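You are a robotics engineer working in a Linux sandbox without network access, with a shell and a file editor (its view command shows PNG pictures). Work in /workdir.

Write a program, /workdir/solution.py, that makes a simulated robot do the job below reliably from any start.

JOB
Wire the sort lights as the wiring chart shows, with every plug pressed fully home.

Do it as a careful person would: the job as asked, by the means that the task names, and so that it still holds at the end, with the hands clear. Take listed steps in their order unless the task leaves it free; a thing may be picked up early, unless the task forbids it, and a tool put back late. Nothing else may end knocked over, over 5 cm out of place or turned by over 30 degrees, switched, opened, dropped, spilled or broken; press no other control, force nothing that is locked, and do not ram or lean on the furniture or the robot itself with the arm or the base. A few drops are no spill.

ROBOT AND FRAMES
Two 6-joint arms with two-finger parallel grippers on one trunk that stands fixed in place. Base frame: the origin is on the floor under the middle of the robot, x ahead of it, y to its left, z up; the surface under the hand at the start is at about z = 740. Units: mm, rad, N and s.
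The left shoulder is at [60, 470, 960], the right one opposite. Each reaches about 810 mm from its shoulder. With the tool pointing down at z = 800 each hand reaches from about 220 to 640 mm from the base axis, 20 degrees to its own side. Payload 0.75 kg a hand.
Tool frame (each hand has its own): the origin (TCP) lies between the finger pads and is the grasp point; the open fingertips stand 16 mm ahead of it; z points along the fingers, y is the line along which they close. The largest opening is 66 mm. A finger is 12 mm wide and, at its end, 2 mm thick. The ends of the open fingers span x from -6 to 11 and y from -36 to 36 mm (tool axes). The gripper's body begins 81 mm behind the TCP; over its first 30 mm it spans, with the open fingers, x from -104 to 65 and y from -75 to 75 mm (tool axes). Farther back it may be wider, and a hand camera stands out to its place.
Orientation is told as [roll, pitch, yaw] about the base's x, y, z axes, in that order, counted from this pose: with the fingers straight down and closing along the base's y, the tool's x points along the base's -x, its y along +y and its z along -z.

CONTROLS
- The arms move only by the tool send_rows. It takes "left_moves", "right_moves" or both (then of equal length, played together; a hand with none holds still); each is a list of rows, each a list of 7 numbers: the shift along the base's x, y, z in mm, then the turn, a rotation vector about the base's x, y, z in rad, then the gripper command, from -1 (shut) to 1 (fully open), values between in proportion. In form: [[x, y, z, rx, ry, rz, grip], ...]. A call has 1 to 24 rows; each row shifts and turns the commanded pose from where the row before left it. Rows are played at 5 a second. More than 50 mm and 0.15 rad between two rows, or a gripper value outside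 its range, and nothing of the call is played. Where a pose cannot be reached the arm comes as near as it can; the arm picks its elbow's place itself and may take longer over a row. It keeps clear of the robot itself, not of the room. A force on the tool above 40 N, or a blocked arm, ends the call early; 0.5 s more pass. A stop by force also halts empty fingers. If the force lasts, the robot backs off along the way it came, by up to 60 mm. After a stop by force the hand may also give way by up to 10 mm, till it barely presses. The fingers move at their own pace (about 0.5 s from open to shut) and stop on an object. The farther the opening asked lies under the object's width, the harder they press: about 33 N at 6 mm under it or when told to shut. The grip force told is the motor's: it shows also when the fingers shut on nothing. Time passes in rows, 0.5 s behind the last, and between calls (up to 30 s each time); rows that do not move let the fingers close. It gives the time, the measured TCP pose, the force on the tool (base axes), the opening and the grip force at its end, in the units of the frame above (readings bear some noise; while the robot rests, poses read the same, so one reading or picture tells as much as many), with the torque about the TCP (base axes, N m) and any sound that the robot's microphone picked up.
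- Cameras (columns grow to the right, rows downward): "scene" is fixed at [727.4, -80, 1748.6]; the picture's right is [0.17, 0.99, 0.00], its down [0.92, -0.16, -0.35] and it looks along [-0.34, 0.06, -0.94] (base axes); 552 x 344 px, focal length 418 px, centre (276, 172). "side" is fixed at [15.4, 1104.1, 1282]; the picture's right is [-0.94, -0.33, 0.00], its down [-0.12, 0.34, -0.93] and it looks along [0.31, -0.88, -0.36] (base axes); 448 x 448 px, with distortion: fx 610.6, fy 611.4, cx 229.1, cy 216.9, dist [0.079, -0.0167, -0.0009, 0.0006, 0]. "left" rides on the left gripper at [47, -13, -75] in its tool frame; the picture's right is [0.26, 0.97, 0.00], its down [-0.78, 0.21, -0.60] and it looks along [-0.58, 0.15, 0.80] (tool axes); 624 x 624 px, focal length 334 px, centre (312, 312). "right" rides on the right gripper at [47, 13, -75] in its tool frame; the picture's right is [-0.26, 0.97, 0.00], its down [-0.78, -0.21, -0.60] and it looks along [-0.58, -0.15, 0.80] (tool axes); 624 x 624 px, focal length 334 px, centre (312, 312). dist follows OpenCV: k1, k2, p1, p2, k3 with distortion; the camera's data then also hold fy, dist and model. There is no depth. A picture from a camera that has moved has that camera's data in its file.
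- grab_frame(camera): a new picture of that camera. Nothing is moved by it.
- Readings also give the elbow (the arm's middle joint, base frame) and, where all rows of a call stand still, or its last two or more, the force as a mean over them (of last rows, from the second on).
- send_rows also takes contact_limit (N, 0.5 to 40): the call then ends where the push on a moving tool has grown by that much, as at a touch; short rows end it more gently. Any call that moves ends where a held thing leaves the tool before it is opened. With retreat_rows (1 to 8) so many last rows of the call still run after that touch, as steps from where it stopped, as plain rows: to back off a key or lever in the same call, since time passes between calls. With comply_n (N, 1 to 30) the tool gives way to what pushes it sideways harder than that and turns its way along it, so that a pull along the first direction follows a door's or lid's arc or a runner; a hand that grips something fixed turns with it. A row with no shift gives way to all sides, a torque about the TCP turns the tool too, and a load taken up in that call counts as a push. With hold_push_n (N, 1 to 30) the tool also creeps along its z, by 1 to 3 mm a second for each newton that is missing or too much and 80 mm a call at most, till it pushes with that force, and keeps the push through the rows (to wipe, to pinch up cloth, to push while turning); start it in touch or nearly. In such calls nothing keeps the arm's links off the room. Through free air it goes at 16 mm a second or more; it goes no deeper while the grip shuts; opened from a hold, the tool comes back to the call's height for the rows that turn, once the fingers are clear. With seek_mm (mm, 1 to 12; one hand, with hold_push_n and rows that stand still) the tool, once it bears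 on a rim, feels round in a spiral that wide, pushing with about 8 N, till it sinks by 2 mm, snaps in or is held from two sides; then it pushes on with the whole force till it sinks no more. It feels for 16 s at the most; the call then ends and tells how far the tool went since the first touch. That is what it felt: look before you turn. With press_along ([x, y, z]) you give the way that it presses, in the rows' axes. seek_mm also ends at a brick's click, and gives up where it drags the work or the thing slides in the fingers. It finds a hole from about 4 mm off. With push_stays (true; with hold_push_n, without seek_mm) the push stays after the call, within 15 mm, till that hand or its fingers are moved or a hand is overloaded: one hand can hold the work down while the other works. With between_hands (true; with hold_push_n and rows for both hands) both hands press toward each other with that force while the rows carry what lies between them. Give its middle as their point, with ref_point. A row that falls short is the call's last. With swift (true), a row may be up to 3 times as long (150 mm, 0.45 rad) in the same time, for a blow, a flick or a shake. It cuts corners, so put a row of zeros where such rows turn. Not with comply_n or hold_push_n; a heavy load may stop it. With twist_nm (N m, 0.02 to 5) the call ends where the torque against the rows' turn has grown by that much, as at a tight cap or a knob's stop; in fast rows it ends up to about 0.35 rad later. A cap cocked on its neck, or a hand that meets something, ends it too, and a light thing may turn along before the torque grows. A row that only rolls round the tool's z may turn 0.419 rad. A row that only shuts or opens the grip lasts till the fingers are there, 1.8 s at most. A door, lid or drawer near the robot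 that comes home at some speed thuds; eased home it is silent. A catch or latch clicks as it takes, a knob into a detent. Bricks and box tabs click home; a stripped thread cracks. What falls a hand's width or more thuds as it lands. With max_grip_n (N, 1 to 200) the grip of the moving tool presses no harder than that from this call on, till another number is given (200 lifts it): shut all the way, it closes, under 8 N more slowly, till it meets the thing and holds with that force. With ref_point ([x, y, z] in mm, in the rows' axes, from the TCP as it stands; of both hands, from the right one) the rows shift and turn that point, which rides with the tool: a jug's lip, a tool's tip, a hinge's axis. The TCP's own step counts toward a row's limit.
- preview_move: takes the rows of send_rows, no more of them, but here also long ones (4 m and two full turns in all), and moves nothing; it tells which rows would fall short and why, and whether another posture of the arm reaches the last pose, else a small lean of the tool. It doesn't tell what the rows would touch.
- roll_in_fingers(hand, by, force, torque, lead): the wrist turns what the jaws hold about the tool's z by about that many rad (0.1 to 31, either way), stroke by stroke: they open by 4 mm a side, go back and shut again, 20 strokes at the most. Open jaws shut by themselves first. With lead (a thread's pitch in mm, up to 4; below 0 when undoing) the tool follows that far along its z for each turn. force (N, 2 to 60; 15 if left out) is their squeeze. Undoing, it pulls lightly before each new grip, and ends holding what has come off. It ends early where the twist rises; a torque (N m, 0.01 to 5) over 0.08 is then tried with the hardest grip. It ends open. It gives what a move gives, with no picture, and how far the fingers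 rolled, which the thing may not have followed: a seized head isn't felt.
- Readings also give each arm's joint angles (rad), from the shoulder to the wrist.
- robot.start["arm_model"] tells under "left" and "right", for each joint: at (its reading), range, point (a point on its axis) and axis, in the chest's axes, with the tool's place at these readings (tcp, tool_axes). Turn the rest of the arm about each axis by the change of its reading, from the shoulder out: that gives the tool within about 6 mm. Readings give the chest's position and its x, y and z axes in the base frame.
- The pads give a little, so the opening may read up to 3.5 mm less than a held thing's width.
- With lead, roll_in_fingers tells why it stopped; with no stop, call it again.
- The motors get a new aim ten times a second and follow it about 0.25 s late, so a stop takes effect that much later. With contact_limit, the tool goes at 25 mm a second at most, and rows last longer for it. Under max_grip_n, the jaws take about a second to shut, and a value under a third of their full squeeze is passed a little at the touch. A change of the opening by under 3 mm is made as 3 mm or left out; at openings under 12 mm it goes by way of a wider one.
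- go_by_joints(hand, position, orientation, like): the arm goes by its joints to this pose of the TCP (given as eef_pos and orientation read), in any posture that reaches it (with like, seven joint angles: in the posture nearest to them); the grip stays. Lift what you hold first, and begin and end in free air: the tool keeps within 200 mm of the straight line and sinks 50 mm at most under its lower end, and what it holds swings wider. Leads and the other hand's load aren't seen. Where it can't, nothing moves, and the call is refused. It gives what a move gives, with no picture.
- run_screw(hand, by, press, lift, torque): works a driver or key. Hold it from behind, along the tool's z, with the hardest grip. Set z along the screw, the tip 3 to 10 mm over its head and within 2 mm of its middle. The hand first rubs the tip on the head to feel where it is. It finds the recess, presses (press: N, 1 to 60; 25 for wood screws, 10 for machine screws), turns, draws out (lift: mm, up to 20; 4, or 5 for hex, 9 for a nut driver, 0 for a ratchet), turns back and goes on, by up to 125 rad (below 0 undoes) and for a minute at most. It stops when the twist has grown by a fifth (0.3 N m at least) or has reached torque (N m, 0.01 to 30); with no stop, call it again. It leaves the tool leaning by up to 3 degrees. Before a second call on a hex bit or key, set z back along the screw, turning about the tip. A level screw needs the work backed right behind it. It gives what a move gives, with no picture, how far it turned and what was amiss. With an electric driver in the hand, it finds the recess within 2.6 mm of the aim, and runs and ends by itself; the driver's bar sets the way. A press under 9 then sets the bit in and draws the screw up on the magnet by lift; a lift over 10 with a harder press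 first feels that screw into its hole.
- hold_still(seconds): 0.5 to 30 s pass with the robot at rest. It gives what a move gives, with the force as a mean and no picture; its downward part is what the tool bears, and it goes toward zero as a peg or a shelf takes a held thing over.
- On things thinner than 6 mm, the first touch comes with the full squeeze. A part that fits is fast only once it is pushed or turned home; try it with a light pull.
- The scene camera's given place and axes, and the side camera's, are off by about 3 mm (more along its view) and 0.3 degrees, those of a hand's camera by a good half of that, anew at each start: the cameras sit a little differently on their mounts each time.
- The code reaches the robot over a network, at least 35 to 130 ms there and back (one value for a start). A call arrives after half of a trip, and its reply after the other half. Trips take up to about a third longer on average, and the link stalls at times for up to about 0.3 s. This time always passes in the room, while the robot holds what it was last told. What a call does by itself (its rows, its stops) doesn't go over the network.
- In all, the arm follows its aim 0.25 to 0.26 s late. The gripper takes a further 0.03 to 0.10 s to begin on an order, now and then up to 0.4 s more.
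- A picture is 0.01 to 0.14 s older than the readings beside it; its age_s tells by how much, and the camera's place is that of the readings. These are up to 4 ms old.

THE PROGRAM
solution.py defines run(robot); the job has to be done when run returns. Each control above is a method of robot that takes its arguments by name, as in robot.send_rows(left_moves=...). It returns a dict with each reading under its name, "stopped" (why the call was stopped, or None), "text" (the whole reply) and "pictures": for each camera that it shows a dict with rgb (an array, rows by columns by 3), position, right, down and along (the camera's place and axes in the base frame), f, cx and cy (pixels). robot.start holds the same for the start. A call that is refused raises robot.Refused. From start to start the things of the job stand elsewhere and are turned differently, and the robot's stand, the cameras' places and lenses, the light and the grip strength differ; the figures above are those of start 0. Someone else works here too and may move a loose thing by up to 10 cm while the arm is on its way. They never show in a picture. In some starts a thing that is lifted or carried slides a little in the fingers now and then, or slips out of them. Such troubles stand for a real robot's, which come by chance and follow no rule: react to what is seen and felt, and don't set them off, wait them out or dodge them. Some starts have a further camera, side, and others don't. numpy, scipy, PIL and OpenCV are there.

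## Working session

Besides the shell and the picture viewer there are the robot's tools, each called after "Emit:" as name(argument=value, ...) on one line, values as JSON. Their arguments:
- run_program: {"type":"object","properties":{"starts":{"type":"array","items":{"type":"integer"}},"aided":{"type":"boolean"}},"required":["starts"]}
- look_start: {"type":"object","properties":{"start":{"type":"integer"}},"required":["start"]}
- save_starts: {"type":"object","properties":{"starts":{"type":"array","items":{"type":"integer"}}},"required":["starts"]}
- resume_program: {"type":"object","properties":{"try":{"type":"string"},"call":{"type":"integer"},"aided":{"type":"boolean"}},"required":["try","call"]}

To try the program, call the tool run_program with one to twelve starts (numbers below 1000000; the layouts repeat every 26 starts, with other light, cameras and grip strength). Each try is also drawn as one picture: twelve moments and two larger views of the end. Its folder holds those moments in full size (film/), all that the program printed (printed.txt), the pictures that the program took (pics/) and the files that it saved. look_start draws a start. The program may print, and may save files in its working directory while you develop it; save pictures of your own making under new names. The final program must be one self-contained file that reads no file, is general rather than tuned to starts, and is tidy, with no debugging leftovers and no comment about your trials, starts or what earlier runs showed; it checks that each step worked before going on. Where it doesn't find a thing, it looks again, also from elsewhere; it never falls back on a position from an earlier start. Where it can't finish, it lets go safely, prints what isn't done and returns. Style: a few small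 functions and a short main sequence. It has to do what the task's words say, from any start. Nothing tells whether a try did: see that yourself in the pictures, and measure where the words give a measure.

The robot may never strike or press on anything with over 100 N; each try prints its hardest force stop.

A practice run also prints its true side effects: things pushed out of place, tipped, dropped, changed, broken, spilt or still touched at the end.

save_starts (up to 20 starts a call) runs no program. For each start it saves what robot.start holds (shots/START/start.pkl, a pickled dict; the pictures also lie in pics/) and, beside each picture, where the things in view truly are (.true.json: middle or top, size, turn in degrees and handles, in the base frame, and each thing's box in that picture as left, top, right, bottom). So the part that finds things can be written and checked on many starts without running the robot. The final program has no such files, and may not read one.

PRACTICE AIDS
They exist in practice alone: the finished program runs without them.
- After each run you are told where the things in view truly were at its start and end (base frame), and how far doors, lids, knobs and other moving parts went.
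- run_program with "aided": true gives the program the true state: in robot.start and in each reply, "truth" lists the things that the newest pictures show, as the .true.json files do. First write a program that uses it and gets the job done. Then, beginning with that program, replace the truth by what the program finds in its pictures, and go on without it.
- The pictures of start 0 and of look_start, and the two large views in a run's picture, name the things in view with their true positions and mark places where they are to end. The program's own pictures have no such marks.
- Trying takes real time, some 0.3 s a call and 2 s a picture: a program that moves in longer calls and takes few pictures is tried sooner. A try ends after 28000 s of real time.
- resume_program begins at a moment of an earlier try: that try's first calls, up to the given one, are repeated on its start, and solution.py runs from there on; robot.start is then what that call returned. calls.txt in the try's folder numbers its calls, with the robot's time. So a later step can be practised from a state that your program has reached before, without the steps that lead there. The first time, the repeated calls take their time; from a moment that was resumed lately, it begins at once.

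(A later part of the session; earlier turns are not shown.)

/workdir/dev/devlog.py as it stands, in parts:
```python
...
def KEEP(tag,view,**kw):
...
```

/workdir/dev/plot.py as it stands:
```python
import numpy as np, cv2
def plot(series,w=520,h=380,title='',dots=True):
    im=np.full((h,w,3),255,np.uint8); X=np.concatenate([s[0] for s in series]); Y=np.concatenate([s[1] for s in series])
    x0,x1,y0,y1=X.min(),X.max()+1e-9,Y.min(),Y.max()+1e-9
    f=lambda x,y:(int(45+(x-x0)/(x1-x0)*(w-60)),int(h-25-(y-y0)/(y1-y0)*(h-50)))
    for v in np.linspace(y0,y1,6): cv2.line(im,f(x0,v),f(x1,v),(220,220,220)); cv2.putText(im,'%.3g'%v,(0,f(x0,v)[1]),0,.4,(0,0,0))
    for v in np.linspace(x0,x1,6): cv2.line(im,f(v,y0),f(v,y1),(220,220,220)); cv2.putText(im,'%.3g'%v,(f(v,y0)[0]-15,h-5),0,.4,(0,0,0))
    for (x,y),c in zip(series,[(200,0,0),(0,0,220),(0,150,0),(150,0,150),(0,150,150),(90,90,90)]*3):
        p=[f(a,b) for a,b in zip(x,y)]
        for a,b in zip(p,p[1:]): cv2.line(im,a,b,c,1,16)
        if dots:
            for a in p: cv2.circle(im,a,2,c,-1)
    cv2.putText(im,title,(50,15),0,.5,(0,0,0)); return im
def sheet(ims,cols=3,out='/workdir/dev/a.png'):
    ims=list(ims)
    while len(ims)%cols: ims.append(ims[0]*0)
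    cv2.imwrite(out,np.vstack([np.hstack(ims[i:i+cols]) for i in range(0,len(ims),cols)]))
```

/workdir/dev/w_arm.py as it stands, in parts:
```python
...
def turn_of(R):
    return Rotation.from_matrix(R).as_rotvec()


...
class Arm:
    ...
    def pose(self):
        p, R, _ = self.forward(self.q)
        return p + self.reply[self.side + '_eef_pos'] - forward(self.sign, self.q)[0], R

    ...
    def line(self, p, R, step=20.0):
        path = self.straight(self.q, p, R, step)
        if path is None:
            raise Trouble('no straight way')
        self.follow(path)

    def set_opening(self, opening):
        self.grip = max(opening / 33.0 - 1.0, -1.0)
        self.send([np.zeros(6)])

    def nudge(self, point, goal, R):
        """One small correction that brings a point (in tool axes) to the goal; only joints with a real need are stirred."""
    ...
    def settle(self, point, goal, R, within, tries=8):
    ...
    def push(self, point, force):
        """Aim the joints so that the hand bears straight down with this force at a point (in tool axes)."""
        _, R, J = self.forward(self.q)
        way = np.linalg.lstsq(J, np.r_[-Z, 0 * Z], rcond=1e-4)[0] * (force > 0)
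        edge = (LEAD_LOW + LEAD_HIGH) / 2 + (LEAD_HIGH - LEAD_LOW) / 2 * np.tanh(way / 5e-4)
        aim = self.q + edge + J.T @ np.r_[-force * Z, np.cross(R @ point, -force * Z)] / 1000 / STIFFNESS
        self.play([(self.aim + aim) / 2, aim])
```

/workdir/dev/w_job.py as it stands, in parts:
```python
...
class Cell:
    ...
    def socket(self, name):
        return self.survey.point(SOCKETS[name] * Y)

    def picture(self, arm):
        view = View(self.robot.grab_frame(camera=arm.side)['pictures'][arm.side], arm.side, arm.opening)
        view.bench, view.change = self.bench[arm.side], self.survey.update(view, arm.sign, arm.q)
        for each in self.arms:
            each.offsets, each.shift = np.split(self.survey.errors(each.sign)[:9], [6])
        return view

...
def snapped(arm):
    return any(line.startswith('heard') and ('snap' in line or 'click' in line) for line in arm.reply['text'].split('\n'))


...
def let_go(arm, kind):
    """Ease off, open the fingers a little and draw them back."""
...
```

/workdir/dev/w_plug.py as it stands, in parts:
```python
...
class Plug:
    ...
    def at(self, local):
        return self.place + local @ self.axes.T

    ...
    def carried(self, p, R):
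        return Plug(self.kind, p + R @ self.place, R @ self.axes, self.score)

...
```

View /workdir/dev/a.png

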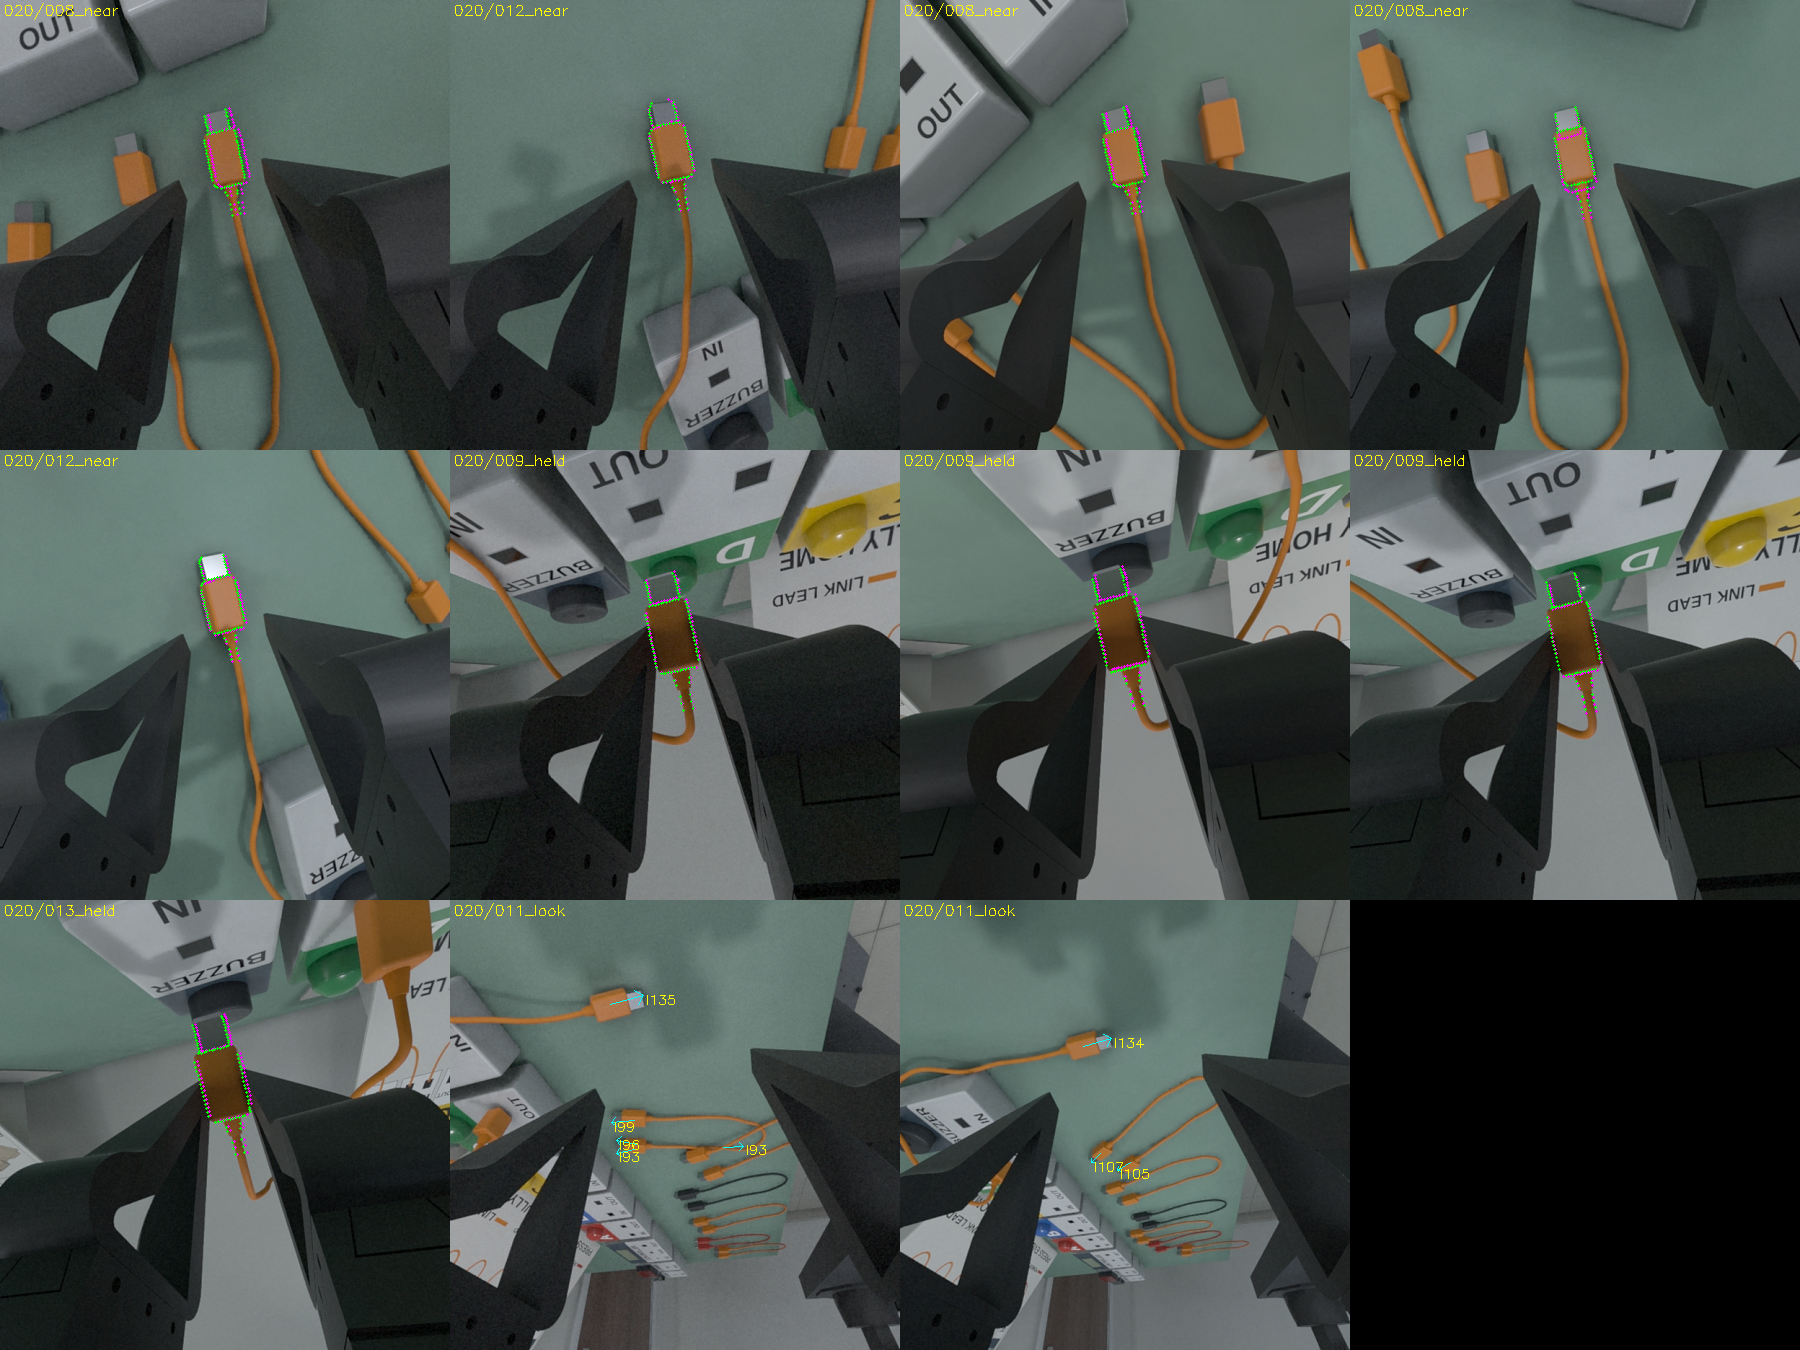

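```bash
cd /workdir && echo "020_start0 39" > dev/resume.txt && cat > dev/after.py <<'E'
tip=held.tip(); up=Z
def show(*a):
    p,A=arm.pose(); LOG(*a, p+A@tip-socket, np.degrees(turn_of(A@R.T)), arm.reply[arm.side+'_force'], arm.opening, snapped(arm))
for f in (14,17,20):
    arm.push(tip,f); show('press',f)
KEEP('x',cell.picture(arm))
arm.push(tip,0); show('relaxed')
KEEP('x',cell.picture(arm))
arm.set_opening(30); show('open')
v=cell.picture(arm); KEEP('x',v)
p,A=arm.pose(); top=held.carried(p,A).at(-28*X); LOG('top',top-socket)
top=np.r_[socket[:2],top[2]]
tip=np.array([6.0,0,14.0])
arm.line(top+9*Z-R@tip,R,8); arm.settle(tip,top+6*Z,R,0.8); show('above')
arm.set_opening(8); show('closed')
KEEP('x',cell.picture(arm))
arm.nudge(tip,top,R); show('down')
for f in (5,8,11,14,17,20,23,26,29):
    arm.push(tip,f); show('back',f)
    if f in(8,): KEEP('x',cell.picture(arm))
    if snapped(arm): break
KEEP('x',cell.picture(arm))
let_go(arm,'link'); KEEP('x',cell.picture(arm))
END=1
E
```

```text
(no output)
```

Emit:
resume_program(try="020_start0", call=39)

```text
start 0: the program ran to its end; ended at 77 s after 27 calls; force stops 0; side effects: none; picture: runs/021_start0/film.png
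truly, at the start (base frame, mm): power lead middle [345.0, 251.0, 743.0]; power plug middle [450.0, 263.0, 746.0], turned -98.0 degrees; power plug middle [443.0, 211.0, 746.0], turned -98.0 degrees; scanner lead middle [327.0, -27.0, 743.0]; scanner plug middle [425.0, 13.0, 746.0], turned -82.0 degrees; scanner plug middle [432.0, -39.0, 746.0], turned -82.0 degrees; link lead middle [302.0, 339.0, 743.0]; link plug middle [408.0, 353.0, 747.0], turned -96.0 degrees; link plug middle [403.0, 302.0, 747.0], turned -96.0 degrees; link lead middle [323.0, 94.0, 743.0]; link plug middle [420.0, 139.0, 747.0], turned -79.0 degrees; link plug middle [430.0, 88.0, 747.0], turned -79.0 degrees; link lead middle [288.0, -156.0, 745.0]; link plug middle [379.0, -95.0, 747.0], turned -70.0 degrees; link plug middle [395.0, -153.0, 750.0], turned -72.0 degrees; link lead middle [366.0, -184.0, 743.0]
truly, at the end (base frame, mm): power lead middle [345.0, 251.0, 743.0]; power plug middle [450.0, 263.0, 746.0], turned -98.0 degrees; power plug middle [443.0, 211.0, 746.0], turned -98.0 degrees; scanner lead middle [327.0, -27.0, 743.0]; scanner plug middle [425.0, 13.0, 746.0], turned -82.0 degrees; scanner plug middle [432.0, -39.0, 746.0], turned -82.0 degrees; link lead middle [302.0, 339.0, 743.0]; link plug middle [408.0, 353.0, 747.0], turned -96.0 degrees; link plug middle [403.0, 302.0, 747.0], turned -96.0 degrees; link lead middle [323.0, 94.0, 743.0]; link plug middle [420.0, 139.0, 747.0], turned -79.0 degrees; link plug middle [430.0, 88.0, 747.0], turned -79.0 degrees; link lead middle [288.0, -156.0, 745.0]; link plug middle [379.0, -95.0, 747.0], turned -70.0 degrees; link plug middle [395.0, -153.0, 750.0], turned -72.0 degrees; link lead middle [366.0,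 -184.0, 743.0]
```

```bash
cd /workdir && ls runs | tail -2; grep -v "^follow\|^jump\|  row" runs/021*/log.txt | cut -c1-200; python3 dev/k.py -c 4 -s 450 -r 200,40,300 021 x
```

```text
020_start2
021_start0
RESUMED 020_start0 39 press
press 14 [-1.5 -0.2 -7.8] [-0.39 1.06 0.10] [3.9, -0.1, 13.5] 15.80 False
press 17 [-1.5 -0.1 -8.3] [-0.02 1.36 0.00] [4.3, -0.3, 18.9] 15.80 False
press 20 [-1.5 -0.2 -9.0] [0.31 1.60 0.08] [1.6, -1.0, 21.7] 15.80 False
KEEP 1 x
relaxed [-1.7 -0.7 -8.1] [0.39 1.75 0.12] [0.4, 1.4, -1.3] 15.80 False
KEEP 2 x
open [-1.4 -0.3 -8.1] [0.41 1.79 0.24] [2.1, 1.1, -2.1] 29.80 False
KEEP 3 x
top [0.1 -0.6 32.9]
  settle [-0.6 1.1 5.8]
  settle [0.98 1.03 4.85]
  settle [0.32 -0.13 0.52]
above [0.3 -0.1 39.4] [-0.106 0.008 -0.003] [-5.3, -3.5, 4.0] 29.80 False
closed [0.3 -0.3 39.0] [-0.155 0.112 -0.003] [-4.1, -1.5, 3.5] 7.80 False
KEEP 4 x
down [2.1 0.5 37.9] [-0.07 -0.65 -0.25] [-4.4, -3.0, 6.8] 8.10 False
back 5 [2.2 0.7 37.8] [-0.10 -0.66 -0.38] [1.4, 0.5, 6.6] 8.10 False
back 8 [1.6 0.7 36.8] [-0.24 -0.35 -0.23] [-2.7, -0.7, 11.2] 8.10 False
KEEP 5 x
back 11 [1.4 0.8 36.4] [-0.171 -0.174 -0.131] [-0.2, -1.8, 15.0] 8.10 False
back 14 [1.2 1.0 35.4] [0.022 -0.029 -0.215] [1.7, -0.5, 16.4] 8.30 False
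back 17 [0.2 0.3 33.5] [0.14 0.70 -0.22] [5.6, 0.4, 16.5] 8.30 False
back 20 [0.4 0.3 33.0] [0.47 0.80 -0.21] [4.4, -0.4, 23.7] 8.30 False
back 23 [-0.0 -0.2 32.3] [0.75 1.12 -0.19] [4.6, 1.1, 26.5] 8.30 True
KEEP 6 x
KEEP 7 x
```

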